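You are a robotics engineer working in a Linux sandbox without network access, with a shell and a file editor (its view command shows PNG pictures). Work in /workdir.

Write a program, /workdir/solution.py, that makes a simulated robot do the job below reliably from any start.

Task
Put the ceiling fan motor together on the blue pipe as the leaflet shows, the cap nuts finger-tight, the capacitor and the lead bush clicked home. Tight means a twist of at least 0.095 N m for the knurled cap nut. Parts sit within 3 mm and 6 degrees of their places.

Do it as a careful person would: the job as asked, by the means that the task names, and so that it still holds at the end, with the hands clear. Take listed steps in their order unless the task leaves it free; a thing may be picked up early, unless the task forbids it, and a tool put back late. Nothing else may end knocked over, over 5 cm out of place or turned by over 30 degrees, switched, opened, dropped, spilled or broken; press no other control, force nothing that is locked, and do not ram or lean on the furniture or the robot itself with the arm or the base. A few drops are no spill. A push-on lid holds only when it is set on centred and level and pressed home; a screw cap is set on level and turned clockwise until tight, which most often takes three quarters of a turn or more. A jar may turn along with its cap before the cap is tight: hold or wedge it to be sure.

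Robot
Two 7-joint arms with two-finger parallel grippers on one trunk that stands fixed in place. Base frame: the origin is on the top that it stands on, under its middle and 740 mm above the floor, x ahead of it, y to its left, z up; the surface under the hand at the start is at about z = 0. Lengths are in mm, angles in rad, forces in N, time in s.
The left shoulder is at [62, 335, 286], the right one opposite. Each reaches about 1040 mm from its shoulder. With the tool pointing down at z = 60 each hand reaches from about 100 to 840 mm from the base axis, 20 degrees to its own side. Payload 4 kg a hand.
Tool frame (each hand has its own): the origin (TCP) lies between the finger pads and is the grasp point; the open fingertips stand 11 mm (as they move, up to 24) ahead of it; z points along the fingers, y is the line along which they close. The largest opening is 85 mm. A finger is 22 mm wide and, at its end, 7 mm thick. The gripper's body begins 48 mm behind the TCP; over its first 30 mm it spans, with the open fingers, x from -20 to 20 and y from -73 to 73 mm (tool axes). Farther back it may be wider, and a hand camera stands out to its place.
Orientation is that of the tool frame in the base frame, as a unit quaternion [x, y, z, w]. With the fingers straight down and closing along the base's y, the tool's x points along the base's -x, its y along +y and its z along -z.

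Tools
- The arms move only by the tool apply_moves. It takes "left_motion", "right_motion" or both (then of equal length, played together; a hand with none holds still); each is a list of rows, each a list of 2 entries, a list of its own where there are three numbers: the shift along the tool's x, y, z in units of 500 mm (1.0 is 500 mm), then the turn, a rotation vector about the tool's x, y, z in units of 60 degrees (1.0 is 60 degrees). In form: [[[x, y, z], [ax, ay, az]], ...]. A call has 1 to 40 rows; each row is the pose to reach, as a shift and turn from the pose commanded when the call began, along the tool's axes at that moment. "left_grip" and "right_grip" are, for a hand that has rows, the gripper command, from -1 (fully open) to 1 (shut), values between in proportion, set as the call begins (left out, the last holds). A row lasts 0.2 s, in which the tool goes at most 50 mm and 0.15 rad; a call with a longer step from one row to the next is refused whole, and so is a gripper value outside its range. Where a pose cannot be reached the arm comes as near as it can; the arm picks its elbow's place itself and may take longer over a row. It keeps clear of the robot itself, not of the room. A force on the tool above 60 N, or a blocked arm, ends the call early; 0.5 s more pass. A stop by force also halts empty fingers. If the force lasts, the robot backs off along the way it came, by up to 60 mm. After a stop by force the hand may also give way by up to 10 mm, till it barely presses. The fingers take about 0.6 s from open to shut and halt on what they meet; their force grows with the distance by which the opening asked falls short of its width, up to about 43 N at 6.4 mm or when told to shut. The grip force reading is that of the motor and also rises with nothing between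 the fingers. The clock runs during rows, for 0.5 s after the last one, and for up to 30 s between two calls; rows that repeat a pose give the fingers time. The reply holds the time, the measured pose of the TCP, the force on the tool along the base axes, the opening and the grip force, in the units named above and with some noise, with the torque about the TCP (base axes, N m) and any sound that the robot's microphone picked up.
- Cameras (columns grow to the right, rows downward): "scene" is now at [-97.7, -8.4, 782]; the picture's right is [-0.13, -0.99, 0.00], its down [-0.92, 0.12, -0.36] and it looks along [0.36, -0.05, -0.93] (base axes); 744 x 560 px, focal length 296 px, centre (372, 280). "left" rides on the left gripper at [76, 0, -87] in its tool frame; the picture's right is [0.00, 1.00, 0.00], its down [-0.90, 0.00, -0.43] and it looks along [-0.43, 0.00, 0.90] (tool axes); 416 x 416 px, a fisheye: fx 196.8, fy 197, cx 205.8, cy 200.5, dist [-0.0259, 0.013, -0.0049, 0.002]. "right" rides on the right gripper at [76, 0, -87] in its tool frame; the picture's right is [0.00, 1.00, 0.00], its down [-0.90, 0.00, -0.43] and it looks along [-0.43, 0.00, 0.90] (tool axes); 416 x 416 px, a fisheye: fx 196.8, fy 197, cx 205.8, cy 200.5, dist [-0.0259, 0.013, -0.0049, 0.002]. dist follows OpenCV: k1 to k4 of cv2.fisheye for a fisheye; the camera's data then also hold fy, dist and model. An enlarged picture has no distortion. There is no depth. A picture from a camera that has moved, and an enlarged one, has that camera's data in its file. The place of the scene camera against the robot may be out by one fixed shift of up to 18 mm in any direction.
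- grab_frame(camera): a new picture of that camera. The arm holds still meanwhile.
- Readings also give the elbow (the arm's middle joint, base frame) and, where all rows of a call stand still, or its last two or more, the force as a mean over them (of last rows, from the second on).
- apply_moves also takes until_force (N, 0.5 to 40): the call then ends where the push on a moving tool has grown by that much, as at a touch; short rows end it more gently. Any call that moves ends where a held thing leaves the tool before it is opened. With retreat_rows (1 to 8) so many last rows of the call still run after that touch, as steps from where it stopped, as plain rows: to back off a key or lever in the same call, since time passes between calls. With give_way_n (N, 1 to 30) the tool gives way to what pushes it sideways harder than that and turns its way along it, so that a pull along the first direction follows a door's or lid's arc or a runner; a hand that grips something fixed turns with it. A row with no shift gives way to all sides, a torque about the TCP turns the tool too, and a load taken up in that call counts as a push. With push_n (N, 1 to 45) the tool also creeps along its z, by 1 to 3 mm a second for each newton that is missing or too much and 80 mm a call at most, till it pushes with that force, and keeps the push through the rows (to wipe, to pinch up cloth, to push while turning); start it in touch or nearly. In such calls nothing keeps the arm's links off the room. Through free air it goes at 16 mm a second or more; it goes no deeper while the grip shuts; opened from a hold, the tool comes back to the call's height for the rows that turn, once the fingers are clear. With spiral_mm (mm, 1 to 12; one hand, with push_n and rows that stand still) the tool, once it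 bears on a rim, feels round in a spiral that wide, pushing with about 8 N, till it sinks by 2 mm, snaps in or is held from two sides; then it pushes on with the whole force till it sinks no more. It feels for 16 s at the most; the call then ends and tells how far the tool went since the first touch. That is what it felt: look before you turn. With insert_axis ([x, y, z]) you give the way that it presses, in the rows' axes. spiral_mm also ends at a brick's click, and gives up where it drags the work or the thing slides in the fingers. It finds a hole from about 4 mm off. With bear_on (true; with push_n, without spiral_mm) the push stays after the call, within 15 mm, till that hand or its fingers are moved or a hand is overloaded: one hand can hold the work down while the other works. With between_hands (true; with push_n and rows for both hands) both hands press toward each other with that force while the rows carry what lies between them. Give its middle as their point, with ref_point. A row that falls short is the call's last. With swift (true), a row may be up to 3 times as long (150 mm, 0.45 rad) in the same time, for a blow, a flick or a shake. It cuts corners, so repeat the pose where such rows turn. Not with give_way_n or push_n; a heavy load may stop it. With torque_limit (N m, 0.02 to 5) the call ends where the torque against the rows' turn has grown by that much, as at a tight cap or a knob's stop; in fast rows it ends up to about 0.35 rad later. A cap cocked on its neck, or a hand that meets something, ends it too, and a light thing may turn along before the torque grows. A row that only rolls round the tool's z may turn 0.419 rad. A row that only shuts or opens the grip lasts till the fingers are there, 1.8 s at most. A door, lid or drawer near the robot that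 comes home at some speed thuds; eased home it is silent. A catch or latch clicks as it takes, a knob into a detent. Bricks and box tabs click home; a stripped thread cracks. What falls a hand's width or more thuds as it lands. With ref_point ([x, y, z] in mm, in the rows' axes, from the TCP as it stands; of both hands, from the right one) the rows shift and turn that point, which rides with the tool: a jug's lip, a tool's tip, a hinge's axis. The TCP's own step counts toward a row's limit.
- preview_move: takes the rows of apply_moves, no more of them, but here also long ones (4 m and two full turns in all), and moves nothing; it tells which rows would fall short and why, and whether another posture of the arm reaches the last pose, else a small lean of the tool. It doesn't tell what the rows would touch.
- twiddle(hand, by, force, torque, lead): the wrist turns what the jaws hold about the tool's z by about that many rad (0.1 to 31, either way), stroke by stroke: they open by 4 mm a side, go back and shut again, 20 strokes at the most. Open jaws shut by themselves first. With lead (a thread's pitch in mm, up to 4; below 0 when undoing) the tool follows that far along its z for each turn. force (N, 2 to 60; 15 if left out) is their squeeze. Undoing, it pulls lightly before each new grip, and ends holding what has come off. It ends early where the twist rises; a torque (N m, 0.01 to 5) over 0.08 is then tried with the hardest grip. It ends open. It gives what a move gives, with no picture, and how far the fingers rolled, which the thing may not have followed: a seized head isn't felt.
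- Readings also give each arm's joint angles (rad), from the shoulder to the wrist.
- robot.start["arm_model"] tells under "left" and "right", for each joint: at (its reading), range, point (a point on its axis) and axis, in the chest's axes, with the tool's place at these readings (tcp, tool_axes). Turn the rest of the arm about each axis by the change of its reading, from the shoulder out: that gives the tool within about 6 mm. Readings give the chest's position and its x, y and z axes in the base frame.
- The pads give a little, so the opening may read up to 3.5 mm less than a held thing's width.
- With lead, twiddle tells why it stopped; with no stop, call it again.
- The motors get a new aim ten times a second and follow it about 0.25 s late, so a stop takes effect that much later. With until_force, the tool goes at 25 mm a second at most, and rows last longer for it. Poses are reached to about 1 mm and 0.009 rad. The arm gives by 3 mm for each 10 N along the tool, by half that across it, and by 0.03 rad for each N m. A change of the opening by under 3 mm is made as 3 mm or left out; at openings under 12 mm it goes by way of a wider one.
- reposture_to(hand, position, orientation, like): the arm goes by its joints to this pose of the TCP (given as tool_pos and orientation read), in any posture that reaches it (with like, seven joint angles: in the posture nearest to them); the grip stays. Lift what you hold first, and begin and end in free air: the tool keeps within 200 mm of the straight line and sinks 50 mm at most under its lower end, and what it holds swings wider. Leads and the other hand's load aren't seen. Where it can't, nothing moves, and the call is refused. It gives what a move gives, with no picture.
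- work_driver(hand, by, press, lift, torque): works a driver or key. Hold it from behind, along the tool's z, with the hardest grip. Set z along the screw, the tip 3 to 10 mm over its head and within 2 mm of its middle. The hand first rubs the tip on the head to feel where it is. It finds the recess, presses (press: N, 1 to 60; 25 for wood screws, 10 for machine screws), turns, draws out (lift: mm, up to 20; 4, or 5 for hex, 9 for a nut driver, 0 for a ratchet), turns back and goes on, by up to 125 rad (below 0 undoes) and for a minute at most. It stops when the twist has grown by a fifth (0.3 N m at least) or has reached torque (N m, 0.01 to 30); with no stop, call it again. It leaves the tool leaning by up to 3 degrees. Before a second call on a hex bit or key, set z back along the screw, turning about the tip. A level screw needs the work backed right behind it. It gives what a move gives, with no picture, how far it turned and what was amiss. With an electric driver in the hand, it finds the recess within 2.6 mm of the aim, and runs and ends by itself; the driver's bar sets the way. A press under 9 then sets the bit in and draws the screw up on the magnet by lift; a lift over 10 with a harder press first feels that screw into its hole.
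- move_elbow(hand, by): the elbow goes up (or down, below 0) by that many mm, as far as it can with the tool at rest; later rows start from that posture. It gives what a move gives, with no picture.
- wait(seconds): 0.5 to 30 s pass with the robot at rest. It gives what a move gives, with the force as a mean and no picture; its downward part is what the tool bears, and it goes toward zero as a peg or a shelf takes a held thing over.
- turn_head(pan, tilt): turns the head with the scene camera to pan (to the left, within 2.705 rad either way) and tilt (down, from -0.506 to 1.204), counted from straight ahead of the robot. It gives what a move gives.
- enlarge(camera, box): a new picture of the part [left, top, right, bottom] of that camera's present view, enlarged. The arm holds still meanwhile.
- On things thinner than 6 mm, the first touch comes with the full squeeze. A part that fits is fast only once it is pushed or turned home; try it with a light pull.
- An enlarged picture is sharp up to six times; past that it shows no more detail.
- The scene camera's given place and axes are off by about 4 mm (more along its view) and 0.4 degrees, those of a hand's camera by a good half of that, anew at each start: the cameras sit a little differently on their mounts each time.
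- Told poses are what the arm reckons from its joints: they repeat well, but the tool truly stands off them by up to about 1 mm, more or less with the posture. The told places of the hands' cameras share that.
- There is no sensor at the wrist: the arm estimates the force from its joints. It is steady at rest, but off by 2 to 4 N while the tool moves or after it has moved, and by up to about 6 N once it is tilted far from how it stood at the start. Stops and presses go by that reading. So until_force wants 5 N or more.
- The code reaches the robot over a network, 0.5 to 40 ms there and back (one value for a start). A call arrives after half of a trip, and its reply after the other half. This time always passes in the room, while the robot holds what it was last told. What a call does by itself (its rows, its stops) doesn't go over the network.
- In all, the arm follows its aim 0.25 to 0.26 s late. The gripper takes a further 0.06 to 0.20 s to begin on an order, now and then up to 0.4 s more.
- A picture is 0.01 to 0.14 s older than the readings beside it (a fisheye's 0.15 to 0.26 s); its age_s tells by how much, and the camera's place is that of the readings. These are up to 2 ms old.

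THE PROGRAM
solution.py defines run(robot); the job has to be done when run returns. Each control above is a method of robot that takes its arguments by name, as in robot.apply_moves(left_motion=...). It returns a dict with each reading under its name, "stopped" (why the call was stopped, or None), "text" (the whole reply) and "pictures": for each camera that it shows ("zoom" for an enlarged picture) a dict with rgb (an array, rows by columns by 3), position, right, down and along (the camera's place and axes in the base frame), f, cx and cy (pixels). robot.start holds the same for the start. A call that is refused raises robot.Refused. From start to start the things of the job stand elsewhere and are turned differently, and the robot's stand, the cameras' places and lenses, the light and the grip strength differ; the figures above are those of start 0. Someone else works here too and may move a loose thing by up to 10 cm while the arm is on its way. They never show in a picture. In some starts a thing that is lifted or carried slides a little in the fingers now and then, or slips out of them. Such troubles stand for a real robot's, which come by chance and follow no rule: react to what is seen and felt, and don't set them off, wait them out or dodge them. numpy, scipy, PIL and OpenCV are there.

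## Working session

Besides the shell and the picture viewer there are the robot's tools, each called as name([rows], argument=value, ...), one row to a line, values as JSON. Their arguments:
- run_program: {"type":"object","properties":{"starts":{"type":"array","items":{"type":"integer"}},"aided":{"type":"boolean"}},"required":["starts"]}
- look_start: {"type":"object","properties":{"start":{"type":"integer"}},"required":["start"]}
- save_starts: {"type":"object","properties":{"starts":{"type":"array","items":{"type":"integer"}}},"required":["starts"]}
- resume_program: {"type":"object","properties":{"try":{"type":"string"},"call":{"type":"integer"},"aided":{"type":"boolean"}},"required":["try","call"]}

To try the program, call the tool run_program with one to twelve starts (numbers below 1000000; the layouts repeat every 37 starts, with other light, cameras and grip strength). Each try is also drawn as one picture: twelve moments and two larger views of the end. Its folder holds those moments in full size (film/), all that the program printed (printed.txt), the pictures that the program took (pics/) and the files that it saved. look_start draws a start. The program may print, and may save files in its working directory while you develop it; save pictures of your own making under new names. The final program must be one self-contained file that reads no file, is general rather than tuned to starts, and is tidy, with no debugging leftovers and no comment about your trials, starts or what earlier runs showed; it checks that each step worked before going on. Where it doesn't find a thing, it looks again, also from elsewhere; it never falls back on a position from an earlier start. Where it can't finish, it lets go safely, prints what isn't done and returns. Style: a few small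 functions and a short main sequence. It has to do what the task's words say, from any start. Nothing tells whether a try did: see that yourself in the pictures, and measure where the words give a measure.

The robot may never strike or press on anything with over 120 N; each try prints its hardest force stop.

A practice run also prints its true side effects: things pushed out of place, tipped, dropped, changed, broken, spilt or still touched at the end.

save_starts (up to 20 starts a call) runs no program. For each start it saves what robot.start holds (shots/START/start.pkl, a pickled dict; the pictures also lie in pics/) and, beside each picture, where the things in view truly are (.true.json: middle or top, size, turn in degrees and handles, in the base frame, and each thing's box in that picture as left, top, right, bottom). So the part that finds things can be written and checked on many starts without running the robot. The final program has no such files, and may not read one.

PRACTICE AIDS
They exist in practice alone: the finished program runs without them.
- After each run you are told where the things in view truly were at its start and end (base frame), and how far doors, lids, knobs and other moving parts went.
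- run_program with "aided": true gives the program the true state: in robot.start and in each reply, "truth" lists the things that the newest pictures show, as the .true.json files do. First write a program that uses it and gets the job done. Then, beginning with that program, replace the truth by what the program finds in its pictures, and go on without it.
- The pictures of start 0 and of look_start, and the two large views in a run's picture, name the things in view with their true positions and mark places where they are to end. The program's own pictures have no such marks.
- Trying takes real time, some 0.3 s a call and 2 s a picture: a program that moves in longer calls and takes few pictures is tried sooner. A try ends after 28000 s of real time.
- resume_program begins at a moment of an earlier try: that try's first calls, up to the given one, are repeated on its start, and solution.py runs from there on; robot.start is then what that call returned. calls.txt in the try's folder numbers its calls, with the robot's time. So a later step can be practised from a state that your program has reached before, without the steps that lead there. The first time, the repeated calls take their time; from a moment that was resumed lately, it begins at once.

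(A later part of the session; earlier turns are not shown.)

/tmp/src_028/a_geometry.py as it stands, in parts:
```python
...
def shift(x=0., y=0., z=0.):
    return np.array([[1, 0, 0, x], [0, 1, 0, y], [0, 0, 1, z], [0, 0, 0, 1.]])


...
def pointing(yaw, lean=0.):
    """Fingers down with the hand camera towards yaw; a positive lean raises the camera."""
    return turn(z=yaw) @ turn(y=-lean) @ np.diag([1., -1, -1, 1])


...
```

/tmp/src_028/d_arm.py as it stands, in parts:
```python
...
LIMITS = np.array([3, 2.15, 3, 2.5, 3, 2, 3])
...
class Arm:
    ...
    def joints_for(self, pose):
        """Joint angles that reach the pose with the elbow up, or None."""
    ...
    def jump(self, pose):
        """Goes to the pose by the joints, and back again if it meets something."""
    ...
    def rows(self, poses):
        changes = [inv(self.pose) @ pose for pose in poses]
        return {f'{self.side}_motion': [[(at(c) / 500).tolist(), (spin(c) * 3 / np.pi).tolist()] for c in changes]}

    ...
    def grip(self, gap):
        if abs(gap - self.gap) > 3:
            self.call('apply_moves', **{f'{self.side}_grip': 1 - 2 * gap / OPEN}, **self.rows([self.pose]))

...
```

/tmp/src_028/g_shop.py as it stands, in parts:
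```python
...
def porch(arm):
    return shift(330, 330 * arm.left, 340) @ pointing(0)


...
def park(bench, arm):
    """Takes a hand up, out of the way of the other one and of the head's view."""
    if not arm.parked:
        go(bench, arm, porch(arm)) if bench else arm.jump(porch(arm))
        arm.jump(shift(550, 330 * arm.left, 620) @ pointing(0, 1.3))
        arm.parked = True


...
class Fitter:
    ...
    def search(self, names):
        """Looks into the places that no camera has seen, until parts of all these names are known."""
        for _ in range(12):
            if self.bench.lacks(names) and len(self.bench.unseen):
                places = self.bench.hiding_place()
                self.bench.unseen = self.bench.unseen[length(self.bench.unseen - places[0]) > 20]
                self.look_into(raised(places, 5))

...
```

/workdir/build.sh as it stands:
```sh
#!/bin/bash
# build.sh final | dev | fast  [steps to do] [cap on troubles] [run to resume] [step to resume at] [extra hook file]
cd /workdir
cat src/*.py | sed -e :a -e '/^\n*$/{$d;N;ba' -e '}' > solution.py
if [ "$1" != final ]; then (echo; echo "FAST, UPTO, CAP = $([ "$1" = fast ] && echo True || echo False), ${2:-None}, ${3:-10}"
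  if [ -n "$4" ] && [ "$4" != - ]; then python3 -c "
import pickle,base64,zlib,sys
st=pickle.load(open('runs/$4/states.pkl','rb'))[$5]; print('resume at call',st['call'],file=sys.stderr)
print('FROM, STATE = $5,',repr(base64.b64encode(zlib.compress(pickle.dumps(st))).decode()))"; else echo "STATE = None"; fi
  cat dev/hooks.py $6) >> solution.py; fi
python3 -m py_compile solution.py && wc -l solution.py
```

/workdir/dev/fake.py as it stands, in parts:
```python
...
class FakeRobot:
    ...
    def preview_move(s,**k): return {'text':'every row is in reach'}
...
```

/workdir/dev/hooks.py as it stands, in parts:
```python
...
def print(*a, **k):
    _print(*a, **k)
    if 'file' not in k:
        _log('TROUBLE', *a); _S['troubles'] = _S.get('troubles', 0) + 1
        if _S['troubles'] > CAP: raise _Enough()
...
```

```bash
cd /workdir; /tmp/L 028_start59 478 733 200 | grep -v 'fit \| repos\|seated\|_grip.: -1' | cut -c1-200 | head -120
```

```text
478 . apply r  [235.4  97.  212.8] F [0.1 0.2 1.5] gap 26.5  
478 confirm right washer 
479 handle washer
479 look_into [180.4 342.2  21. ] 
482 sight right washer [180.2 342.3 15.0 | tilt 0.0 yaw 101.8] tool [181.2 337.6 39.0 | tilt 20.1 yaw 101.8]
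484 . previ  right hand would fall short: row 2 (row 2: the arm would meet the robot's body; short by 39.0 mm and 0.0 rad; no clear posture reaches the last pose f
484 TROUBLE washer: the arm cannot get there
484 look_into [180.2 342.3  21. ] 
492 tumbled washer [180.8 342.4 15.0 | tilt 0.0 yaw 101.8] -> [180.9 342.1 15.0 | tilt 0.0 yaw 101.8] axis [  0.   0. 100.] 1.2 TRUE [181.0, 341.0, 17.0] foot 15.0 tilt 0
492 sight right washer [180.9 342.1 15.0 | tilt 0.0 yaw 101.8] tool [181.9 337.3 39.0 | tilt 20.1 yaw -78.2]
494 . previ  right hand would fall short: row 2 (row 2: the arm would meet the robot's body; short by 39.0 mm and 0.0 rad; no clear posture reaches the last pose f
494 TROUBLE washer: the arm cannot get there
494 look_into [180.9 342.1  21. ] 
505 tumbled washer [182.1 342.3 15.0 | tilt 0.0 yaw 101.2] -> [180.9 342.1 15.0 | tilt 0.0 yaw 101.2] axis [  0.   0. 100.] 1.2 TRUE [181.0, 341.0, 17.0] foot 15.0 tilt 0
505 sight left washer [180.9 342.1 15.0 | tilt 0.0 yaw 101.2] tool [183.1 331.2 37.7 | tilt 43.0 yaw -78.8]
508 . apply l {'left_grip': 0.39} [191.3 291.1 213. ] F [3.9 1.1 1.1] gap 26.5  
509 . apply l  [190.  291.2  81.5] F [ 3.5 -0.3  0.5] gap 26.5  
511 . apply l  [190.1 295.5  74. ] F [ 3.8 -0.6  1.4] gap 26.5  
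512 . apply l {'until_force': 8} [184.4 329.3  37.9] F [ 3.4 -1.3  1.8] gap 26.5  
513 . apply l {'left_grip': 1.0} [183.9 329.7  39.9] F [ 2.9 -1.   7.3] gap 0.0  
514 . apply l {'left_grip': 0.39} [184.1 329.3  39.9] F [3.6 0.  1.2] gap 26.1  
515 . apply l  [190.9 291.3  79.3] F [3.3 1.5 1. ] gap 26.1  
516 . apply l  [191.4 290.9 207.2] F [3.8 0.5 0.2] gap 26.1  
516 TROUBLE washer: the fingers did not get it
516 look_into [173.9 381.1  21. ] 
519 look_into [154.2 445.5   6. ] 
526 tumbled washer [152.5 446.7 0.0 | tilt 0.0 yaw 0.0] -> [153.0 445.9 0.0 | tilt 0.0 yaw 0.0] axis [  0.   0. 100.] 1.1 TRUE [153.0, 445.0, 2.0] foot 0.0 tilt 0
526 sight left washer [153.0 445.9 0.0 | tilt 0.0 yaw 0.0] tool [155.3 448.3 27.0 | tilt 29.8 yaw 45.0]
529 . apply l {'left_grip': 0.39} [176.  468.9 216.6] F [1.2 0.3 0.8] gap 26.1  
530 . apply l  [177.1 469.5  79.3] F [0.6 1.5 0.8] gap 26.1  
532 . apply l  [173.5 466.9  70.5] F [0.6 1.8 1.2] gap 26.1  
533 . apply l {'until_force': 8} [155.2 449.1  27. ] F [0.7 0.4 0.6] gap 26.1  
534 . apply l {'until_force': 6} [155.9 449.3  26.1] F [0.3 0.2 1.3] gap 26.1 stopped in row 4 (left hand): the force on the tool changed by as much as was asked; the commanded pose now lies on the ro
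535 . apply l {'left_grip': 1.0} [156.3 449.4  26.7] F [ 0.3 -0.9  2.3] gap 13.3  
536 . apply l  [177.1 470.4  78.7] F [ 0.5  1.  -1. ] gap 13.3  
537 . apply l  [177.1 470.5 216.2] F [0.5 2.3 0.1] gap 13.3  
537 put left washer [ -1.   -0.    0.  230.1]
538 TROUBLE washer: stopped (left hand): the held thing left the tool
539 . wait  
539 survey
549 look_into [177.2 381.7  14. ] 
557 . apply r  [ 83.9 212.6 215. ] F [ 0.5 -2.4  0.2] gap 85.0  
558 tumbled washer [183.9 383.9 8.0 | tilt 0.0 yaw 12.2] -> [179.8 386.2 8.0 | tilt 0.0 yaw 12.2] axis [  0.   0. 100.] 1.8 TRUE [181.0, 385.0, 10.0] foot 8.0 tilt 0
558 survey
568 handle washer
568 look_into [177.2 381.7  14. ] 
578 tumbled washer [185.0 388.4 8.0 | tilt 0.0 yaw 11.7] -> [181.4 386.8 8.0 | tilt 0.0 yaw 11.7] axis [  0.   0. 100.] 1.9 TRUE [181.0, 385.0, 10.0] foot 8.0 tilt 0
578 look_into [284.6  46.2  85. ]
580 search 
580 handle washer
580 look_into [181.4 386.8  14. ] 
588 tumbled washer [184.7 388.7 8.0 | tilt 0.0 yaw 11.1] -> [180.9 386.7 8.0 | tilt 0.0 yaw 11.1] axis [  0.   0. 100.] 1.8 TRUE [181.0, 385.0, 10.0] foot 8.0 tilt 0
588 survey
598 handle washer
598 look_into [177.2 381.7  14. ] 
608 tumbled washer [183.0 381.0 8.0 | tilt 0.0 yaw 12.1] -> [180.4 386.7 8.0 | tilt 0.0 yaw 12.1] axis [  0.   0. 100.] 1.9 TRUE [181.0, 385.0, 10.0] foot 8.0 tilt 0
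608 look_into [284.6  46.2  85. ]
610 search 
610 look_into [347.3  97.5   5. ]
612 handle washer
612 look_into [309.3  57.   99.9] 
622 tumbled washer [309.3 57.0 93.9 | tilt 0.0 yaw 0.0] -> [304.0 51.3 92.0 | tilt 69.6 yaw 19.2] axis [-90.5 -24.4  34.9] 69.2 TRUE [337.0, -9.0, 89.0] foot 87.0 tilt 0
622 look_into [180.4 386.7  14. ] 
630 tumbled washer [184.9 388.2 8.0 | tilt 0.0 yaw 11.4] -> [181.3 386.4 8.0 | tilt 0.0 yaw 11.4] axis [  0.   0. 100.] 1.6 TRUE [181.0, 385.0, 10.0] foot 8.0 tilt 0
630 survey
640 handle washer
640 look_into [177.2 381.7  14. ] 
648 . apply r  [ 84.6 209.  215. ] F [-0.9 -0.1  0.5] gap 85.0  
649 tumbled washer [184.2 381.0 8.0 | tilt 0.0 yaw 11.8] -> [180.5 386.6 8.0 | tilt 0.0 yaw 11.8] axis [  0.   0. 100.] 1.8 TRUE [181.0, 385.0, 10.0] foot 8.0 tilt 0
649 look_into [304.   51.3  98. ] 
656 . apply l  [173.3 -23.  214.2] F [ 2.7 -1.3  2. ] gap 85.0  
659 tumbled washer [304.0 51.3 92.0 | tilt 69.6 yaw 19.2] -> [314.7 49.0 103.2 | tilt 69.6 yaw 40.4] axis [-75.5 -55.5  34.9] 63.5 TRUE [337.0, -9.0, 89.0] foot 87.0 tilt 0
659 sight left washer [314.7 49.0 103.2 | tilt 69.6 yaw 40.4] tool [322.5 49.1 122.5 | tilt 43.0 yaw 6.3]
662 . apply l {'left_grip': 0.39} [363.2  53.8 209.3] F [1.5 0.6 0. ] gap 25.7  
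663 . apply l  [362.6  53.3 166.1] F [ 2.  -0.2  0.3] gap 25.7  
665 . apply l  [363.4  53.5 207.8] F [ 2.   0.5 -0.3] gap 25.7  
665 TROUBLE washer: it is not there as expected
665 look_into [314.7  49.  109.2] 
670 look_into [390.6 128.7   6. ] 
677 tumbled washer [390.6 128.7 0.0 | tilt 0.0 yaw 0.0] -> [389.4 127.5 6.1 | tilt 89.0 yaw 11.0] axis [ 19.  -98.2   1.7] 1.4 TRUE [390.0, 125.0, 7.0] foot -3.0 tilt 90
677 sight right washer [389.4 127.5 6.1 | tilt 89.0 yaw 11.0] tool [389.6 126.0 23.9 | tilt 0.0 yaw 71.0]
680 . apply r {'right_grip': 0.39} [389.4 125.8 213.5] F [ 0.6 -2.2  0.3] gap 26.1  
681 . apply r  [390.1 126.1  84.4] F [ 3.1 -1.3  1.1] gap 26.1  
683 . apply r  [389.9 126.  214.3] F [-1.2 -0.6  1.8] gap 26.1  
683 TROUBLE washer: it is not there as expected
683 look_into [389.4 127.5  12.1] 
689 look_into [180.5 386.6  14. ] 
694 TROUBLE washer: stopped (left hand): the arm was blocked
694 look_into [183.7 388.2  14. ] 
703 tumbled washer [180.4 387.8 8.0 | tilt 0.0 yaw 11.9] -> [180.7 386.4 8.0 | tilt 0.0 yaw 11.9] axis [  0.   0. 100.] 1.6 TRUE [181.0, 385.0, 10.0] foot 8.0 tilt 0
703 look_into [284.6  46.2  85. ]
705 search 
705 look_into [ 127.3 -372.5    5. ]
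707 look_into [197.3 587.5   5. ]
710 look_into [ 367.3 -142.5    5. ]
712 look_into [-102.7    7.5    5. ]
714 TROUBLE looking: the arm finds no way there
714 look_into [-102.7  -22.5    5. ]
716 look_into [607.3 287.5   5. ]
718 look_into [  17.3 -372.5    5. ]
721 TROUBLE looking: the arm finds no way there
721 look_into [ 217.3 -552.5    5. ]
724 handle washer
724 look_into [180.7 386.4  14. ] 
727 TROUBLE looking: stopped (left hand): the arm was blocked
732 tumbled washer [180.7 386.4 8.0 | tilt 0.0 yaw 11.9] -> [180.7 386.4 8.0 | tilt 0.0 yaw 11.9] axis [  0.   0. 100.] 1.5 TRUE [181.0, 385.0, 10.0] foot 8.0 tilt 0
732 TROUBLE Stopped, since no washer was found where it can be taken. Not fitted: washer, washer, nut, nut, nut, nut, clip, capacitor, bush
```

View /workdir/runs/028_start59/film.png

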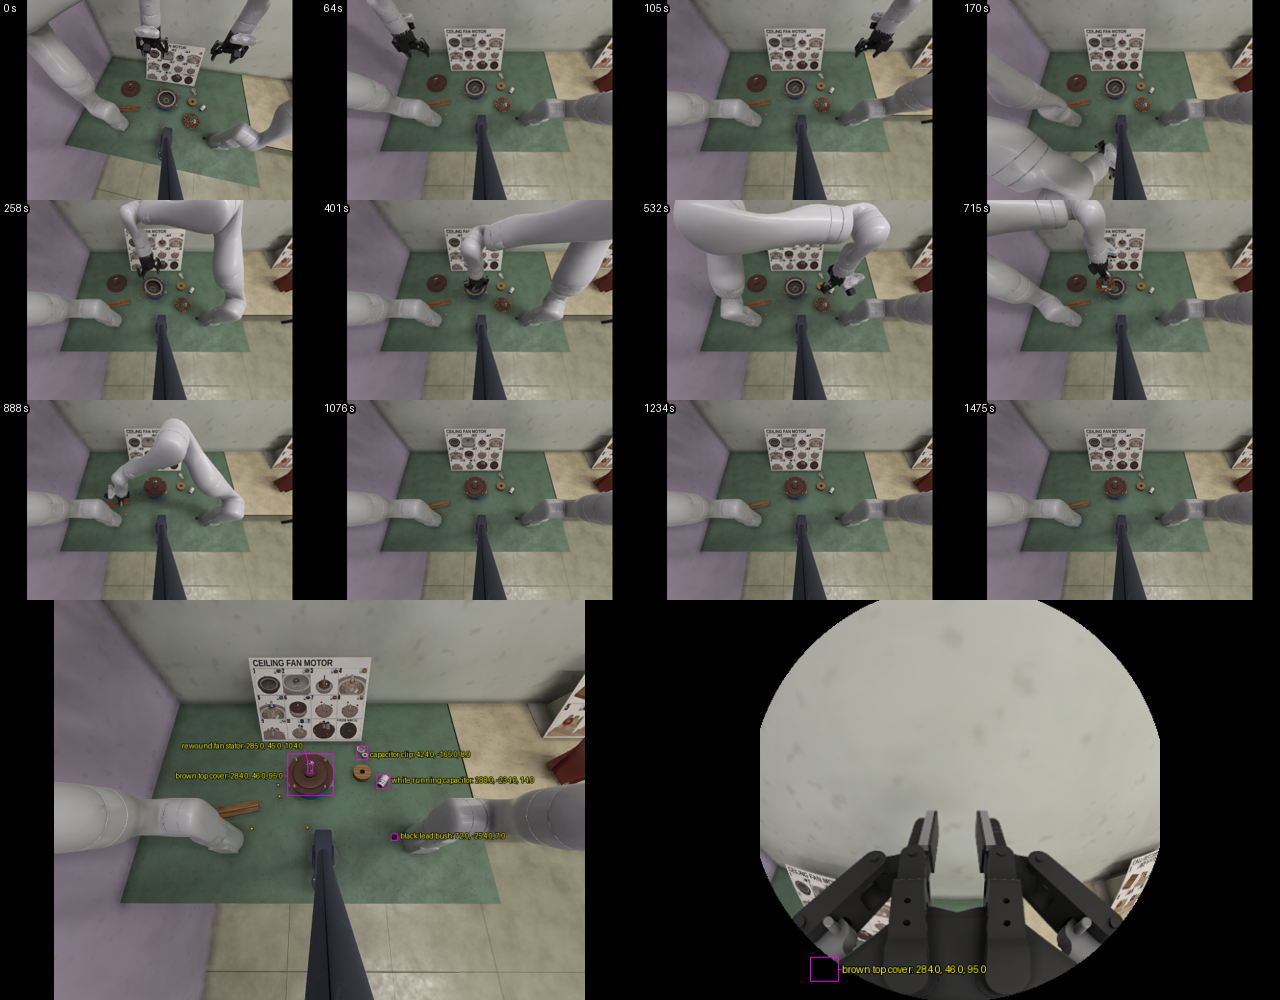

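```bash
cd /workdir; n=$(grep 'run down tight' runs/028_start44/log.txt | awk '{print $1}'); /tmp/L 028_start44 $((n-22)) $((n+45)) 200 | grep -v 'fit locate\|fit is_seat\| repos\|_grip.: -1\|look_into' | cut -c1-175; echo; /tmp/L 028_start37 672 716 200 | grep -v 'fit locate\|fit is_seat\| repos\|_grip.: -1\|look_into' | cut -c1-175
```

```text
446 sight right nut [328.2 -72.1 0.0 | tilt 0.0 yaw 0.0] tool [328.2 -72.1 27.7 | tilt 0.0 yaw 0.0]
447 . apply r  [328.5 -71.7 217.4] F [-1.   0.2  0.2] gap 85.1  
449 . apply r {'right_grip': 0.4} [328.6 -71.8 217.3] F [-1.   0.2  0.2] gap 25.6  
450 . apply r  [327.3 -71.8  87.7] F [-1.  -1.1 -0.4] gap 25.6  
452 . apply r  [328.2 -71.3  77.8] F [0.3 0.1 0.3] gap 25.6  
453 . apply r {'until_force': 8} [327.8 -71.9  27.1] F [-1.   0.  -0.3] gap 25.6  
454 . apply r {'right_grip': 1.0} [328.5 -72.3  27.9] F [-1.5 -1.   2.3] gap 13.1  
455 . apply r  [328.4 -72.3  88.1] F [-2.1 -0.2 -0.1] gap 13.1  
456 . apply r  [328.4 -72.1 217.8] F [-0.5 -0.5 -0.1] gap 13.1  
456 put right nut [  0.7  -0.7   0.  438.8]
458 . apply r  [424.1 133.4 151.6] F [1.  0.1 0.8] gap 13.1  
459 fit measure q 0.70 x 0.33 -0.08 0.03 0.001 [423.9 133.5 123.7 | tilt 0.2 yaw 44.7] TRUTH rled cap nut [424.0, 134.0, 131.0] foot 124.0 tilt 0 yaw -165.0
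460 fit misplacement q 0.80 x 0.34 0.34 -0.00 [385.7 96.1 38.0 | tilt 0.0 yaw -90.0] TRUTH aled bearing [385.0, 95.0, 49.0] foot 44.0 tilt 0 yaw -73.0
461 . apply r  [439.  149.1 149.9] F [-1.8  1.3  0. ] gap 13.1  
462 . apply r  [439.9 149.6 130. ] F [ 0.  -0.8 -0.6] gap 13.1  
463 . apply r {'until_force': 7.0} [439.8 150.4 125.3] F [ 1.1 -1.6  3.4] gap 13.1  
464 . apply r  [441.1 150.6 125.1] F [-0.2 -0.3  5.3] gap 12.7  
465 . apply r {'until_force': 8} [438.1 150.4 123.5] F [-1.   3.  -4.8] gap 12.7 stopped in row 6 (right hand): the force on the tool changed by as much as was asked; the comm
466 . twidd r {'by': 25} [441.  148.6 124.7] F [ 0.3  0.6 -0.3] gap 0.0 the grip shut on nothing 
467 . apply r  [441.2 148.5 217.6] F [-1.1  0.  -0.5] gap 0.0  
467 TROUBLE nut: it did not run down tight
468 . wait  
468 survey
487 tumbled nut [446.6 134.3 86.5 | tilt 0.0 yaw 0.0] -> [446.1 128.9 91.7 | tilt 90.0 yaw -7.7] axis [13.4 99.1  0. ] 2.6 TRUE [447.0, 134.0, 93.0] foot 84.0 tilt 90
487 sight left nut [446.1 128.9 91.7 | tilt 90.0 yaw -7.7] tool [453.8 135.4 114.7 | tilt 29.8 yaw -7.7]
490 . apply l {'left_grip': 0.4} [483.7 131.2 212.7] F [-2.3 -0.7  1.3] gap 25.3  
491 . apply l  [483.6 131.7 166.8] F [-2.  -1.6 -0.1] gap 25.3  
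493 . apply l  [477.8 131.9 158.4] F [-1.9 -1.   0.4] gap 25.3  
494 . apply l {'until_force': 8} [454.6 134.3 116.3] F [ 0.  -1.9  3.3] gap 25.3  
495 . apply l {'left_grip': 1.0} [455.7 135.7 116.4] F [ 1.2 -0.1  3.7] gap 15.2  
496 . apply l  [483.2 130.9 166.7] F [-1.5 -0.9  0.6] gap 15.2  
497 . apply l  [483.6 130.3 214.2] F [-1.9 -1.  -1.3] gap 15.2  
497 set_down left
500 . apply l  [328.7 -46.7  62.6] F [-0.2 -2.8 -0.4] gap 15.2  
501 . apply l {'until_force': 6} [328.7 -48.   30. ] F [-2.5 -0.1 -0.6] gap 15.2 stopped in row 18 (left hand): the force on the tool changed by as much as was asked; the comm
502 . apply l {'left_grip': 0.26} [328.7 -48.   30. ] F [-2.3 -0.2 -1.2] gap 31.2  
503 . apply l  [327.1 -48.4 214.2] F [-0.7 -0.9 -0.9] gap 31.2  
511 tumbled nut [327.2 -52.6 0.0 | tilt 0.0 yaw 0.0] -> [333.9 -55.3 5.4 | tilt 90.0 yaw 58.6] axis [-85.3  52.1  -0. ] 1.0 TRUE [327.0, -52.0, 6.0] foot -3.0 tilt 90
511 sight right nut [333.9 -55.3 5.4 | tilt 90.0 yaw 58.6] tool [311.8 -41.8 24.4 | tilt 44.2 yaw 148.6]

672 . apply l  [ 211.2 -105.7   78.6] F [-2.6 -0.6 -0.4] gap 25.1  
673 . apply l {'until_force': 8} [ 210.2 -106.7   26.2] F [-2.2  0.2  1.6] gap 25.1  
674 . apply l {'left_grip': 1.0} [ 210.2 -106.8   27.1] F [-1.9  0.4  2.5] gap 12.5  
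675 . apply l  [ 209.8 -106.4   87.4] F [-1.8  0.7 -1.3] gap 12.5  
676 . apply l  [ 210.9 -106.6  216.4] F [-0.7  1.5 -1. ] gap 12.5  
676 put left nut [  0.9  -0.5   0.  389.7]
678 . apply l  [374.2 -42.9 150.2] F [-1.6 -0.8  0.1] gap 12.5  
679 fit measure q 0.23 x 0.46 -0.09 0.04 0.001 [374.2 -42.8 123.1 | tilt 0.1 yaw 29.5] TRUTH rled cap nut [374.0, -43.0, 131.0] foot 123.0 tilt 0 yaw -159.0
679 fit measure q 0.33 x -0.00 -0.48 1.97 -0.038 [373.9 -42.0 121.1 | tilt 2.3 yaw 29.5] TRUTH rled cap nut [374.0, -43.0, 131.0] foot 123.0 tilt 0 yaw -159.0
679 fit measure q 0.37 x -0.55 -0.04 -0.08 -0.001 [373.4 -42.1 120.2 | tilt 0.2 yaw 29.5] TRUTH rled cap nut [374.0, -43.0, 131.0] foot 123.0 tilt 0 yaw -159.0
679 fit measure q 0.12 x -1.07 0.08 -0.13 -0.004 [372.9 -41.8 117.2 | tilt 0.4 yaw 29.5] TRUTH rled cap nut [374.0, -43.0, 131.0] foot 123.0 tilt 0 yaw -159.0
679 fit measure q 0.18 x 0.29 -0.02 0.04 0.001 [374.0 -42.8 114.1 | tilt 0.1 yaw 29.5] TRUTH rled cap nut [374.0, -43.0, 131.0] foot 123.0 tilt 0 yaw -159.0
680 fit misplacement q 0.85 x -0.44 -0.38 0.00 -0.018 [336.2 -4.6 38.0 | tilt 0.0 yaw -91.4] TRUTH aled bearing [334.0, -6.0, 49.0] foot 44.0 tilt 0 yaw -97.0
681 . apply l  [389.4 -59.7 152.5] F [-2.5 -0.8  0.3] gap 12.5  
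682 . apply l  [389.1 -60.1 132.4] F [-2.1  1.3  1.4] gap 12.5  
683 . apply l {'until_force': 7.0} [389.  -60.3 124.5] F [-1.3  1.9  2.7] gap 12.5  
684 . apply l  [388.6 -61.3 124.5] F [-2.3 -2.2  5.5] gap 12.5  
685 . apply l {'until_force': 8} [389.  -59.7 128.8] F [-1.7 -0.7 -0.1] gap 12.5  
686 . apply l  [388.5 -60.  219.9] F [-2.5 -0.4  0.3] gap 12.5  
686 TROUBLE nut: the thread did not take
687 . wait  
687 put left nut [  1.    0.3   0.  389.7]
688 . apply l  [390.  -37.2 219.7] F [-2.5  0.2 -0.4] gap 12.5  
689 . apply l  [390.3 -37.3 153.3] F [-1.6 -1.3 -1.1] gap 12.5  
690 fit measure q 0.40 x -0.37 -0.09 -0.04 -0.001 [390.3 -36.1 123.3 | tilt 0.4 yaw -15.0] TRUTH rled cap nut [390.0, -38.0, 134.0] foot 126.0 tilt 1 yaw 157.0
690 fit measure q 0.47 x -0.41 -0.23 -0.13 -0.041 [390.5 -35.7 123.4 | tilt 2.0 yaw -15.0] TRUTH rled cap nut [390.0, -38.0, 134.0] foot 126.0 tilt 1 yaw 157.0
690 fit measure q 0.30 x -1.48 -0.05 -0.19 -0.004 [390.3 -35.0 120.4 | tilt 0.2 yaw -15.0] TRUTH rled cap nut [390.0, -38.0, 134.0] foot 126.0 tilt 1 yaw 157.0
690 fit measure q 0.15 x -0.06 -0.03 -0.01 [390.3 -36.4 117.3 | tilt 0.4 yaw -15.0] TRUTH rled cap nut [390.0, -38.0, 134.0] foot 126.0 tilt 1 yaw 157.0
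690 fit measure q 0.13 x -0.38 0.00 -0.05 -0.002 [390.2 -36.1 114.3 | tilt 0.3 yaw -15.0] TRUTH rled cap nut [390.0, -38.0, 134.0] foot 126.0 tilt 1 yaw 157.0
691 fit misplacement q 0.80 x 0.01 -1.00 -0.00 -0.021 [336.7 -5.3 38.0 | tilt 0.0 yaw -91.5] TRUTH aled bearing [334.0, -6.0, 49.0] foot 44.0 tilt 0 yaw -97.0
692 . apply l  [387.7 -60.7 152.7] F [-0.4 -2.  -1.1] gap 12.5  
693 . apply l  [388.8 -60.6 131.9] F [-2.  -0.3 -0.7] gap 12.5  
694 . apply l {'until_force': 7.0} [389.  -61.6 124.6] F [-1.9 -0.1  1.8] gap 12.5  
695 . apply l  [389.1 -62.8 124.6] F [-2.6 -0.3  4.6] gap 12.5  
696 . apply l {'until_force': 8} [389.  -61.5 128. ] F [-1.5  0.4 -1.2] gap 12.5  
697 . apply l  [389.3 -61.4 220.9] F [ 0.2 -0.6 -0.8] gap 12.5  
697 TROUBLE nut: the thread did not take
698 . wait  
698 put left nut [  0.5   0.9   0.  389.7]
699 . apply l  [404.5 -43.6 220.3] F [-1.2 -0.7  1.5] gap 12.5  
700 . apply l  [404.5 -43.  152.1] F [-1.5  0.8  1.5] gap 12.5  
701 fit measure q 0.52 x -0.46 -0.03 -0.06 [405.5 -42.0 122.1 | tilt 0.1 yaw -60.5] TRUTH rled cap nut [404.0, -44.0, 132.0] foot 125.0 tilt 1 yaw 111.0
701 fit measure q 0.42 x -0.29 -0.34 -0.22 -0.030 [405.8 -42.2 122.3 | tilt 1.7 yaw -60.5] TRUTH rled cap nut [404.0, -44.0, 132.0] foot 125.0 tilt 1 yaw 111.0
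701 fit measure q 0.27 x -2.00 -0.16 -0.26 0.001 -0.005 [406.8 -41.0 119.3 | tilt 0.2 yaw -60.5] TRUTH rled cap nut [404.0, -44.0, 132.0] foot 125.0 tilt 1 yaw 111.0
701 fit measure q 0.12 x 0.32 -0.04 0.04 0.001 [405.0 -42.6 116.0 | tilt 0.1 yaw -60.5] TRUTH rled cap nut [404.0, -44.0, 132.0] foot 125.0 tilt 1 yaw 111.0
701 fit measure q 0.13 x -0.02 -0.03 0.00 [405.2 -42.3 113.1 | tilt 0.1 yaw -60.5] TRUTH rled cap nut [404.0, -44.0, 132.0] foot 125.0 tilt 1 yaw 111.0
702 fit misplacement q 0.88 x 0.08 -1.13 -0.00 -0.022 [336.7 -5.4 38.0 | tilt 0.0 yaw -91.6] TRUTH aled bearing [334.0, -6.0, 49.0] foot 44.0 tilt 0 yaw -97.0
703 . apply l  [387.9 -60.8 152.8] F [-1.   0.   1.3] gap 12.5  
704 . apply l  [388.3 -61.2 132.6] F [-1.8  0.2  1.8] gap 12.5  
705 . apply l {'until_force': 7.0} [388.1 -60.7 123. ] F [-2.1  0.5  0.1] gap 12.5 stopped in row 5 (left hand): the force on the tool changed by as much as was asked; the com
706 . apply l  [388.  -60.6 122.8] F [-3.3  2.4  5.9] gap 12.5  
707 . apply l {'until_force': 8} [388.  -60.6 122.8] F [-2.   0.8 -2.1] gap 12.5 stopped in row 8 (left hand): the force on the tool changed by as much as was asked; the comma
708 . twidd l {'by': 25} [387.6 -60.4 120. ] F [-1.8  0.3  1.2] gap 20.1  
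709 . apply l {'until_force': 7.0} [387.7 -60.3 123.5] F [-1.6  0.4  0.9] gap 20.1  
710 . twidd l {'by': 25} [387.5 -60.4 120.5] F [-4.2 -1.5 -0.2] gap 20.1  
711 . apply l {'until_force': 7.0} [387.7 -60.5 121.9] F [-3.8 -1.7 -0.2] gap 20.1  
712 . twidd l {'by': 25} [387.9 -59.8 121.2] F [-2.3  0.2 -0.2] gap 20.1 the twist at the wrist rose to the torque asked for 
713 . apply l {'left_grip': 0.4} [387.9 -59.8 121.1] F [-2.3  0.3 -0.3] gap 26.1  
714 . apply l  [387.8 -60.3 171.5] F [-1.4 -0.1 -0.3] gap 26.1  
715 . apply l  [387.5 -60.3 213.8] F [-2.6  1.6  0.5] gap 26.1  
715 confirm left nut 
716 seated nut True 1.9 TRUE [387.0, -61.0, 97.0] foot 90.0 tilt 0 
716 handle nut
```

```bash
cd /workdir; cat > /tmp/n2.py <<'E'
import re,glob,sys,numpy as np
V=lambda s:np.array([float(x) for x in s.split()])
for f in sorted(glob.glob('/workdir/runs/028*/log.txt')):
    L=[l for l in open(f) if ' . ' in l and ' F [' in l]
    P=[V(re.findall(r'\[([^\]]*)\]',l)[0]) for l in L]; F=[V(re.findall(r'F \[([^\]]*)\]',l)[0]) for l in L]
    for i,l in enumerate(L):
        if "'until_force': 8" in l and "'until_force': 7.0" in L[i-2] and 120<P[i][2]<140 and abs(P[i][2]-P[i-1][2])<7 and '{' not in L[i-1]:
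            tw=[j for j in range(i+1,min(i+7,len(L))) if 'twidd' in L[j]] if 'twidd' in L[i+1] else []
            print(f.split('/')[3][4:],l.split()[0],'rest z %.1f push z %.1f F %.1f | pull dz %.1f dxy %.1f F %.1f %s|'%(P[i-2][2],P[i-1][2],F[i-1][2],P[i][2]-P[i-1][2],np.hypot(*(P[i]-P[i-1])[:2]),F[i][2],(re.findall(r'row \d+',l)or['free'])[0]),' '.join('%.1f'%np.hypot(*(P[j]-P[i])[:2]) for j in tw), 'z',' '.join('%.1f'%P[j][2] for j in tw))
E
python3 /tmp/n2.py
cat > /tmp/w2.py <<'E'
import re,glob,sys,numpy as np,collections
G=collections.defaultdict(list)
for f in sorted(glob.glob('/workdir/runs/02[0-8]*/log.txt')):
    s=None
    for l in open(f):
        m=re.search(r' sight (\w+) ([a-z ]+) \[(\S+) (\S+) (\S+) \| tilt (\S+) yaw (\S+)\] tool \[.*tilt (\S+) yaw (\S+)\]',l)
        if m: s=m
        if s and "_grip': 1.0" in l:
            gap=float(re.search(r'gap (\S+)',l)[1]); n=s[2]
            if n=='washer':
                z=float(s[5]); d=abs(np.sin(np.radians(float(s[7])-float(s[9]))))
                n+=' z%d lean%d %s'%(round(z),round(float(s[8])),'astride' if abs(z-15)<2 and d<.1 else 'flush')
            elif float(s[6])>45: n+=' lying'
            G[n].append(gap); s=None
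for k in sorted(G): print(k,len(G[k]),sorted(G[k]) if len(G[k])<14 else (sorted(G[k])[:8],sorted(G[k])[-3:]))
E
python3 /tmp/w2.py
```

```text
start37 685 rest z 124.5 push z 124.5 F 5.5 | pull dz 4.3 dxy 1.6 F -0.1 free|  z 
start37 696 rest z 124.6 push z 124.6 F 4.6 | pull dz 3.4 dxy 1.3 F -1.2 free|  z 
start37 707 rest z 123.0 push z 122.8 F 5.9 | pull dz 0.0 dxy 0.0 F -2.1 row 8| 0.4 0.5 0.8 z 120.0 120.5 121.2
start37 743 rest z 123.5 push z 123.4 F 7.7 | pull dz 0.0 dxy 0.7 F 1.6 row 8| 1.1 0.9 0.6 z 121.1 118.0 118.0
start37 810 rest z 123.7 push z 123.6 F 3.7 | pull dz 0.1 dxy 0.9 F -0.9 row 7| 1.8 2.2 2.2 z 121.1 118.8 118.3
start37 1033 rest z 123.1 push z 122.9 F 4.9 | pull dz 0.0 dxy 0.0 F 1.7 row 7| 0.3 0.6 1.0 z 121.4 117.8 117.1
start43 340 rest z 124.6 push z 124.7 F 7.2 | pull dz 3.6 dxy 1.7 F -1.5 free|  z 
start43 351 rest z 123.0 push z 122.6 F 6.3 | pull dz 0.0 dxy 0.8 F -6.6 free| 3.5 4.4 3.7 z 120.1 117.4 117.7
start44 334 rest z 123.0 push z 122.9 F 5.7 | pull dz 0.0 dxy 0.0 F -1.3 row 8| 0.1 0.6 0.7 z 121.3 119.1 118.5
start44 365 rest z 123.6 push z 123.5 F 6.0 | pull dz 0.0 dxy 0.0 F -6.7 free| 0.5 1.2 0.3 z 122.1 118.9 117.8
start44 415 rest z 122.8 push z 122.8 F 3.1 | pull dz 0.0 dxy 0.4 F -2.3 row 8| 1.6 2.0 1.2 z 120.6 118.4 117.5
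start44 465 rest z 125.3 push z 125.1 F 5.3 | pull dz -1.6 dxy 3.0 F -4.8 row 6| 3.4 z 124.7
start44 557 rest z 123.6 push z 123.5 F 5.9 | pull dz 0.0 dxy 0.0 F -7.8 free| 0.1 0.6 0.1 z 121.8 117.1 118.4
start46 470 rest z 123.5 push z 123.3 F 5.2 | pull dz 0.1 dxy 0.1 F -1.7 row 8| 1.1 0.5 0.8 z 120.6 118.3 118.0
start46 501 rest z 123.5 push z 123.4 F 4.5 | pull dz 0.0 dxy 0.5 F -1.4 row 7| 0.1 1.0 0.9 z 121.4 118.5 118.4
start46 532 rest z 123.0 push z 122.7 F 4.4 | pull dz 0.0 dxy 0.1 F 0.3 row 7| 1.7 1.8 1.8 z 120.2 118.9 118.5
start46 604 rest z 130.8 push z 130.6 F 6.4 | pull dz 0.0 dxy 0.1 F -0.1 row 7| 3.0 z 133.6
start49 402 rest z 123.5 push z 123.4 F 7.1 | pull dz 0.1 dxy 0.6 F 1.0 row 7| 0.8 0.2 0.7 z 121.5 118.3 119.1
start49 436 rest z 123.3 push z 123.1 F 8.4 | pull dz 0.1 dxy 0.1 F 2.8 row 7| 0.8 1.0 0.9 z 120.4 119.4 117.1
start49 467 rest z 123.0 push z 122.8 F 9.1 | pull dz 0.0 dxy 0.1 F 2.7 row 8| 0.4 0.8 0.4 z 120.0 117.9 118.0
start49 520 rest z 123.2 push z 123.1 F 6.6 | pull dz 0.0 dxy 0.0 F 0.4 row 7| 0.5 0.1 0.3 z 121.0 118.3 118.4
start50 355 rest z 123.4 push z 123.3 F 5.2 | pull dz 0.1 dxy 0.0 F -0.4 row 7| 1.2 0.7 1.4 z 121.3 117.6 118.6
start50 407 rest z 122.8 push z 122.7 F 5.2 | pull dz 0.0 dxy 0.0 F -2.7 row 7| 0.3 0.7 0.4 z 120.5 119.0 117.0
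start65 308 rest z 123.5 push z 123.3 F 6.6 | pull dz 0.0 dxy 0.1 F 0.9 row 8| 1.4 1.7 1.0 z 120.5 119.7 117.7
start65 339 rest z 123.5 push z 123.0 F 7.9 | pull dz 0.0 dxy 0.0 F 2.0 row 7| 0.6 0.4 0.4 z 120.2 118.2 118.3
start65 395 rest z 123.4 push z 123.2 F 6.7 | pull dz 0.1 dxy 0.0 F -0.4 row 7| 0.4 1.1 1.1 z 120.8 118.5 118.3
start65 431 rest z 123.4 push z 123.3 F 6.2 | pull dz 0.0 dxy 0.0 F 0.1 row 8| 0.2 0.4 0.1 z 121.9 118.3 117.5
start66 506 rest z 123.3 push z 123.0 F 2.9 | pull dz 0.1 dxy 0.2 F 0.9 row 7| 1.0 0.4 0.5 z 119.5 120.4 119.7
start66 537 rest z 122.9 push z 122.7 F 7.9 | pull dz 0.0 dxy 0.0 F 1.0 row 7| 0.6 0.5 0.5 z 119.0 117.4 117.8
start66 568 rest z 122.8 push z 122.6 F 6.5 | pull dz 0.0 dxy 0.0 F 0.7 row 6| 0.5 0.6 0.5 z 118.7 118.4 117.0
start66 618 rest z 122.5 push z 122.3 F 6.5 | pull dz 0.0 dxy 0.0 F 1.7 row 7| 0.7 1.3 1.7 z 120.3 117.2 118.0
start67 299 rest z 123.7 push z 123.2 F 5.6 | pull dz 0.0 dxy 0.1 F -3.1 row 8| 1.1 1.4 0.8 z 122.3 119.8 118.9
start67 330 rest z 123.1 push z 122.7 F 6.2 | pull dz 0.0 dxy 0.0 F -7.6 free| 1.4 2.0 1.9 z 120.5 118.8 117.4
start67 382 rest z 123.3 push z 123.0 F 2.7 | pull dz 0.0 dxy 0.1 F -2.1 row 8| 0.5 0.3 0.5 z 120.2 118.5 118.7
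start67 432 rest z 123.8 push z 123.6 F 5.3 | pull dz 0.1 dxy 0.0 F -3.2 free| 1.0 1.6 1.6 z 121.9 119.1 118.8
black bearing 55 ([0.0, 0.0, 0.0, 0.0, 30.7, 30.8, 30.8, 30.8], [32.0, 32.0, 32.0])
blue bearing 43 ([33.5, 33.5, 33.7, 34.0, 34.0, 34.1, 34.3, 34.3], [34.9, 35.0, 35.0])
bush 35 ([17.9, 18.3, 18.4, 18.4, 18.4, 18.4, 18.5, 18.6], [19.5, 19.5, 19.7])
bush lying 1 [17.9]
capacitor 27 ([26.2, 26.2, 26.4, 26.4, 26.7, 26.7, 26.7, 26.7], [26.9, 27.0, 27.0])
capacitor lying 29 ([26.2, 26.2, 26.4, 26.4, 26.7, 26.7, 26.7, 26.7], [27.2, 27.3, 27.3])
clip 35 ([19.5, 19.5, 19.5, 19.5, 19.6, 19.6, 19.6, 19.6], [20.8, 20.9, 20.9])
cover 49 ([0.0, 0.0, 0.0, 0.0, 0.0, 43.5, 43.5, 43.5], [45.0, 45.0, 45.0])
housing 39 ([40.2, 40.2, 40.3, 40.3, 40.3, 40.3, 40.3, 40.3], [42.1, 42.1, 42.2])
lying capacitor 6 [26.2, 26.7, 26.7, 26.8, 26.9, 27.4]
nut 196 ([0.0, 0.0, 0.0, 0.0, 12.2, 12.3, 12.3, 12.4], [16.7, 17.1, 17.2])
nut lying 12 [0.0, 12.5, 12.5, 12.5, 12.7, 12.9, 13.3, 13.9, 14.9, 15.2, 17.2, 17.5]
spacer 45 ([0.0, 0.0, 0.0, 21.2, 21.2, 21.2, 21.3, 21.3], [22.1, 22.1, 22.1])
stator 54 ([11.5, 11.5, 11.6, 11.7, 11.9, 11.9, 11.9, 11.9], [12.2, 12.2, 12.2])
washer z0 lean0 flush 7 [0.0, 13.3, 13.6, 14.1, 14.1, 14.3, 14.5]
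washer z0 lean30 flush 1 [13.3]
washer z12 lean32 flush 1 [0.0]
washer z13 lean10 flush 1 [14.3]
washer z14 lean0 astride 1 [14.1]
washer z15 lean0 astride 84 ([14.3, 14.3, 14.3, 14.3, 14.3, 14.3, 14.3, 14.3], [14.5, 14.5, 14.5])
washer z15 lean10 astride 32 ([14.3, 14.3, 14.3, 14.3, 14.3, 14.3, 14.3, 14.3], [14.5, 14.5, 14.5])
washer z15 lean20 astride 23 ([14.3, 14.3, 14.3, 14.3, 14.3, 14.3, 14.3, 14.3], [14.5, 14.5, 14.5])
washer z15 lean30 astride 3 [14.3, 14.3, 14.4]
washer z15 lean43 astride 4 [0.0, 0.0, 9.9, 13.6]
washer z16 lean30 astride 1 [13.3]
washer z6 lean22 flush 1 [13.3]
washer z8 lean28 flush 1 [0.0]
washer z9 lean0 flush 1 [13.3]
```

```bash
cd /workdir; cat > dev/exp_probe.py <<'E'

def run(robot):
    arms = [Arm(robot, 'left'), Arm(robot, 'right')]
    rng = np.random.default_rng(int(abs(robot.start['left_tool_pos'][0] * 10))); out = []
    for a in arms: park(None, a); a.grip(26)
    def sample(arm, region):
        while True:
            if region == 'base':
                r, t = rng.uniform(70, 210), rng.uniform(-np.pi, np.pi); xy = 60 + r * np.cos(t), 330 + r * np.sin(t); z = rng.uniform(26, 42)
            else: xy = rng.uniform(-160, 200), rng.uniform(-200, 330); z = rng.choice([28, 215, 300])
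            pose = shift(*xy, z) @ pointing(rng.uniform(-np.pi, np.pi), rng.choice([0, 0, .17, -.17, .35, -.35, .52, -.52, .75, -.75]))
            q = arm.joints_for(pose)
            if q is not None and (abs(q) < LIMITS).all(): return pose
    for arm, region, hub in (arms[1], 'base', (260, 200, 300)), (arms[1], 'trunk', (250, 0, 300)), (arms[0], 'base', (330, 330, 300)):
        arm.jump(porch(arm)); arm.jump(shift(*hub) @ pointing(np.arctan2(hub[1] - arm.shoulder[1], hub[0] - 60)))
        for i in range(170):
            pose = sample(arm, region); t = time.time()
            try: text = robot.preview_move(**arm.rows([shift(z=max(0, 300 - pose[2, 3])) @ pose, pose]))['text']
            except robot.Refused as e: text = 'REFUSED %s' % e
            out.append((arm.side, region, pose, text, time.time() - t)); pickle.dump(out, open('probe.pkl', 'wb'))
        park(None, arm)
E
./build.sh dev None 25 - - dev/exp_probe.py
```

```text
1814 solution.py
```

run_program(starts=[2,3,4], aided=true)

```text
start 2: the program ran to its end; ended at 76 s after 532 calls; force stops 0; side effects: none; picture: runs/029_start2/film.png
truly, at the start (base frame, mm): black-sealed bearing middle [235.0, 165.0, 5.0], turned -121.0 degrees; rewound fan stator middle [357.0, -85.0, 63.0], turned 10.0 degrees; blue-sealed bearing middle [514.0, 8.0, 6.0], turned 68.0 degrees; brown top cover middle [470.0, 454.0, 12.0], turned 86.0 degrees; red fibre washer middle [339.0, 496.0, 17.0], turned -90.0 degrees; red fibre washer middle [339.0, 456.0, 17.0], turned -90.0 degrees; red fibre washer middle [338.0, 416.0, 17.0], turned -90.0 degrees; red fibre washer middle [338.0, 376.0, 17.0], turned -90.0 degrees; capacitor clip middle [185.0, 32.0, 8.0], turned 59.0 degrees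; knurled cap nut middle [309.0, 243.0, 8.0], turned -140.0 degrees; knurled cap nut middle [287.0, 287.0, 8.0], turned 124.0 degrees; knurled cap nut middle [386.0, 283.0, 8.0], turned 96.0 degrees; white running capacitor middle [199.0, -60.0, 14.0], turned -18.0 degrees; black lead bush middle [508.0, 189.0, 7.0], turned 168.0 degrees; studded rotor housing middle [385.0, 145.0, 68.0], turned -90.0 degrees; washer rest middle [338.0, 436.0, 8.0], turned -90.0 degrees
truly, at the end (base frame, mm): black-sealed bearing middle [235.0, 165.0, 5.0], turned -121.0 degrees; rewound fan stator middle [357.0, -85.0, 63.0], turned 10.0 degrees; blue-sealed bearing middle [514.0, 8.0, 6.0], turned 68.0 degrees; brown top cover middle [470.0, 454.0, 12.0], turned 86.0 degrees; red fibre washer middle [339.0, 496.0, 17.0], turned -90.0 degrees; red fibre washer middle [339.0, 456.0, 17.0], turned -90.0 degrees; red fibre washer middle [338.0, 416.0, 17.0], turned -90.0 degrees; red fibre washer middle [338.0, 376.0, 17.0], turned -90.0 degrees; capacitor clip middle [185.0, 32.0, 8.0], turned 59.0 degrees; knurled cap nut middle [309.0, 243.0, 8.0], turned -140.0 degrees; knurled cap nut middle [287.0, 287.0, 8.0], turned 124.0 degrees; knurled cap nut middle [386.0, 283.0, 8.0], turned 96.0 degrees; white running capacitor middle [199.0, -60.0, 14.0], turned -18.0 degrees; black lead bush middle [508.0, 189.0, 7.0], turned 168.0 degrees

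start 3: the program ran to its end; ended at 67 s after 532 calls; force stops 0; side effects: none; picture: runs/029_start3/film.png
truly, at the start (base frame, mm): black-sealed bearing middle [436.0, -275.0, 5.0], turned 68.0 degrees; rewound fan stator middle [230.0, -294.0, 59.0], turned -148.0 degrees; brass spacer middle [531.0, -316.0, 5.0], turned 150.0 degrees; blue-sealed bearing middle [238.0, 76.0, 6.0], turned 94.0 degrees; brown top cover middle [448.0, 196.0, 12.0], turned -97.0 degrees; red fibre washer middle [228.0, 292.0, 17.0], turned -68.0 degrees; red fibre washer middle [243.0, 254.0, 17.0], turned -68.0 degrees; red fibre washer middle [258.0, 217.0, 17.0], turned -68.0 degrees; red fibre washer middle [273.0, 180.0, 17.0], turned -68.0 degrees; capacitor clip middle [330.0, -146.0, 8.0], turned -76.0 degrees; knurled cap nut middle [300.0, 100.0, 8.0], turned 37.0 degrees; knurled cap nut middle [456.0, 340.0, 8.0], turned -177.0 degrees; knurled cap nut middle [132.0, 275.0, 8.0], turned 38.0 degrees; knurled cap nut middle [273.0, -31.0, 8.0], turned 100.0 degrees; white running capacitor middle [391.0, -363.0, 14.0], turned -113.0 degrees; black lead bush middle [205.0, -85.0, 7.0], turned -8.0 degrees
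truly, at the end (base frame, mm): black-sealed bearing middle [436.0, -275.0, 5.0], turned 68.0 degrees; rewound fan stator middle [230.0, -294.0, 59.0], turned -148.0 degrees; brass spacer middle [531.0, -316.0, 5.0], turned 150.0 degrees; blue-sealed bearing middle [238.0, 76.0, 6.0], turned 94.0 degrees; brown top cover middle [448.0, 196.0, 12.0], turned -97.0 degrees; red fibre washer middle [228.0, 292.0, 17.0], turned -68.0 degrees; red fibre washer middle [243.0, 254.0, 17.0], turned -68.0 degrees; red fibre washer middle [258.0, 217.0, 17.0], turned -68.0 degrees; red fibre washer middle [273.0, 180.0, 17.0], turned -68.0 degrees; capacitor clip middle [330.0, -146.0, 8.0], turned -76.0 degrees; knurled cap nut middle [300.0, 100.0, 8.0], turned 37.0 degrees; knurled cap nut middle [132.0, 275.0, 8.0], turned 38.0 degrees; knurled cap nut middle [273.0, -31.0, 8.0], turned 100.0 degrees; white running capacitor middle [391.0, -363.0, 14.0], turned -113.0 degrees; black lead bush middle [205.0, -85.0, 7.0], turned -8.0 degrees

start 4: the program ran to its end; ended at 79 s after 532 calls; force stops 0; side effects: none; picture: runs/029_start4/film.png
truly, at the start (base frame, mm): black-sealed bearing middle [234.0, -118.0, 5.0], turned -98.0 degrees; rewound fan stator middle [194.0, 88.0, 59.0], turned -112.0 degrees; brass spacer middle [422.0, -230.0, 5.0], turned -35.0 degrees; blue-sealed bearing middle [552.0, -274.0, 6.0], turned 98.0 degrees; brown top cover middle [444.0, 270.0, 12.0], turned 101.0 degrees; capacitor clip middle [224.0, -229.0, 8.0], turned -159.0 degrees; knurled cap nut middle [244.0, 392.0, 8.0], turned 0.0 degrees; knurled cap nut middle [148.0, -39.0, 8.0], turned 77.0 degrees; knurled cap nut middle [191.0, 224.0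, 8.0], turned 84.0 degrees; white running capacitor middle [523.0, 3.0, 14.0], turned 123.0 degrees; black lead bush middle [520.0, 73.0, 7.0], turned 173.0 degrees; studded rotor housing middle [385.0, 45.0, 68.0], turned -90.0 degrees; stator rest middle [425.0, -155.0, 13.0], turned -90.0 degrees; washer rest middle [252.0, 282.0, 8.0], turned -101.0 degrees
truly, at the end (base frame, mm): black-sealed bearing middle [234.0, -118.0, 5.0], turned -98.0 degrees; rewound fan stator middle [194.0, 88.0, 59.0], turned -112.0 degrees; brass spacer middle [422.0, -230.0, 5.0], turned -35.0 degrees; blue-sealed bearing middle [552.0, -274.0, 6.0], turned 98.0 degrees; brown top cover middle [444.0, 270.0, 12.0], turned 101.0 degrees; capacitor clip middle [224.0, -229.0, 8.0], turned -159.0 degrees; knurled cap nut middle [244.0, 392.0, 8.0], turned 0.0 degrees; knurled cap nut middle [148.0, -39.0, 8.0], turned 77.0 degrees; knurled cap nut middle [191.0, 224.0, 8.0], turned 84.0 degrees; white running capacitor middle [523.0, 3.0, 14.0], turned 123.0 degrees; black lead bush middle [520.0, 73.0, 7.0], turned 173.0 degrees
```

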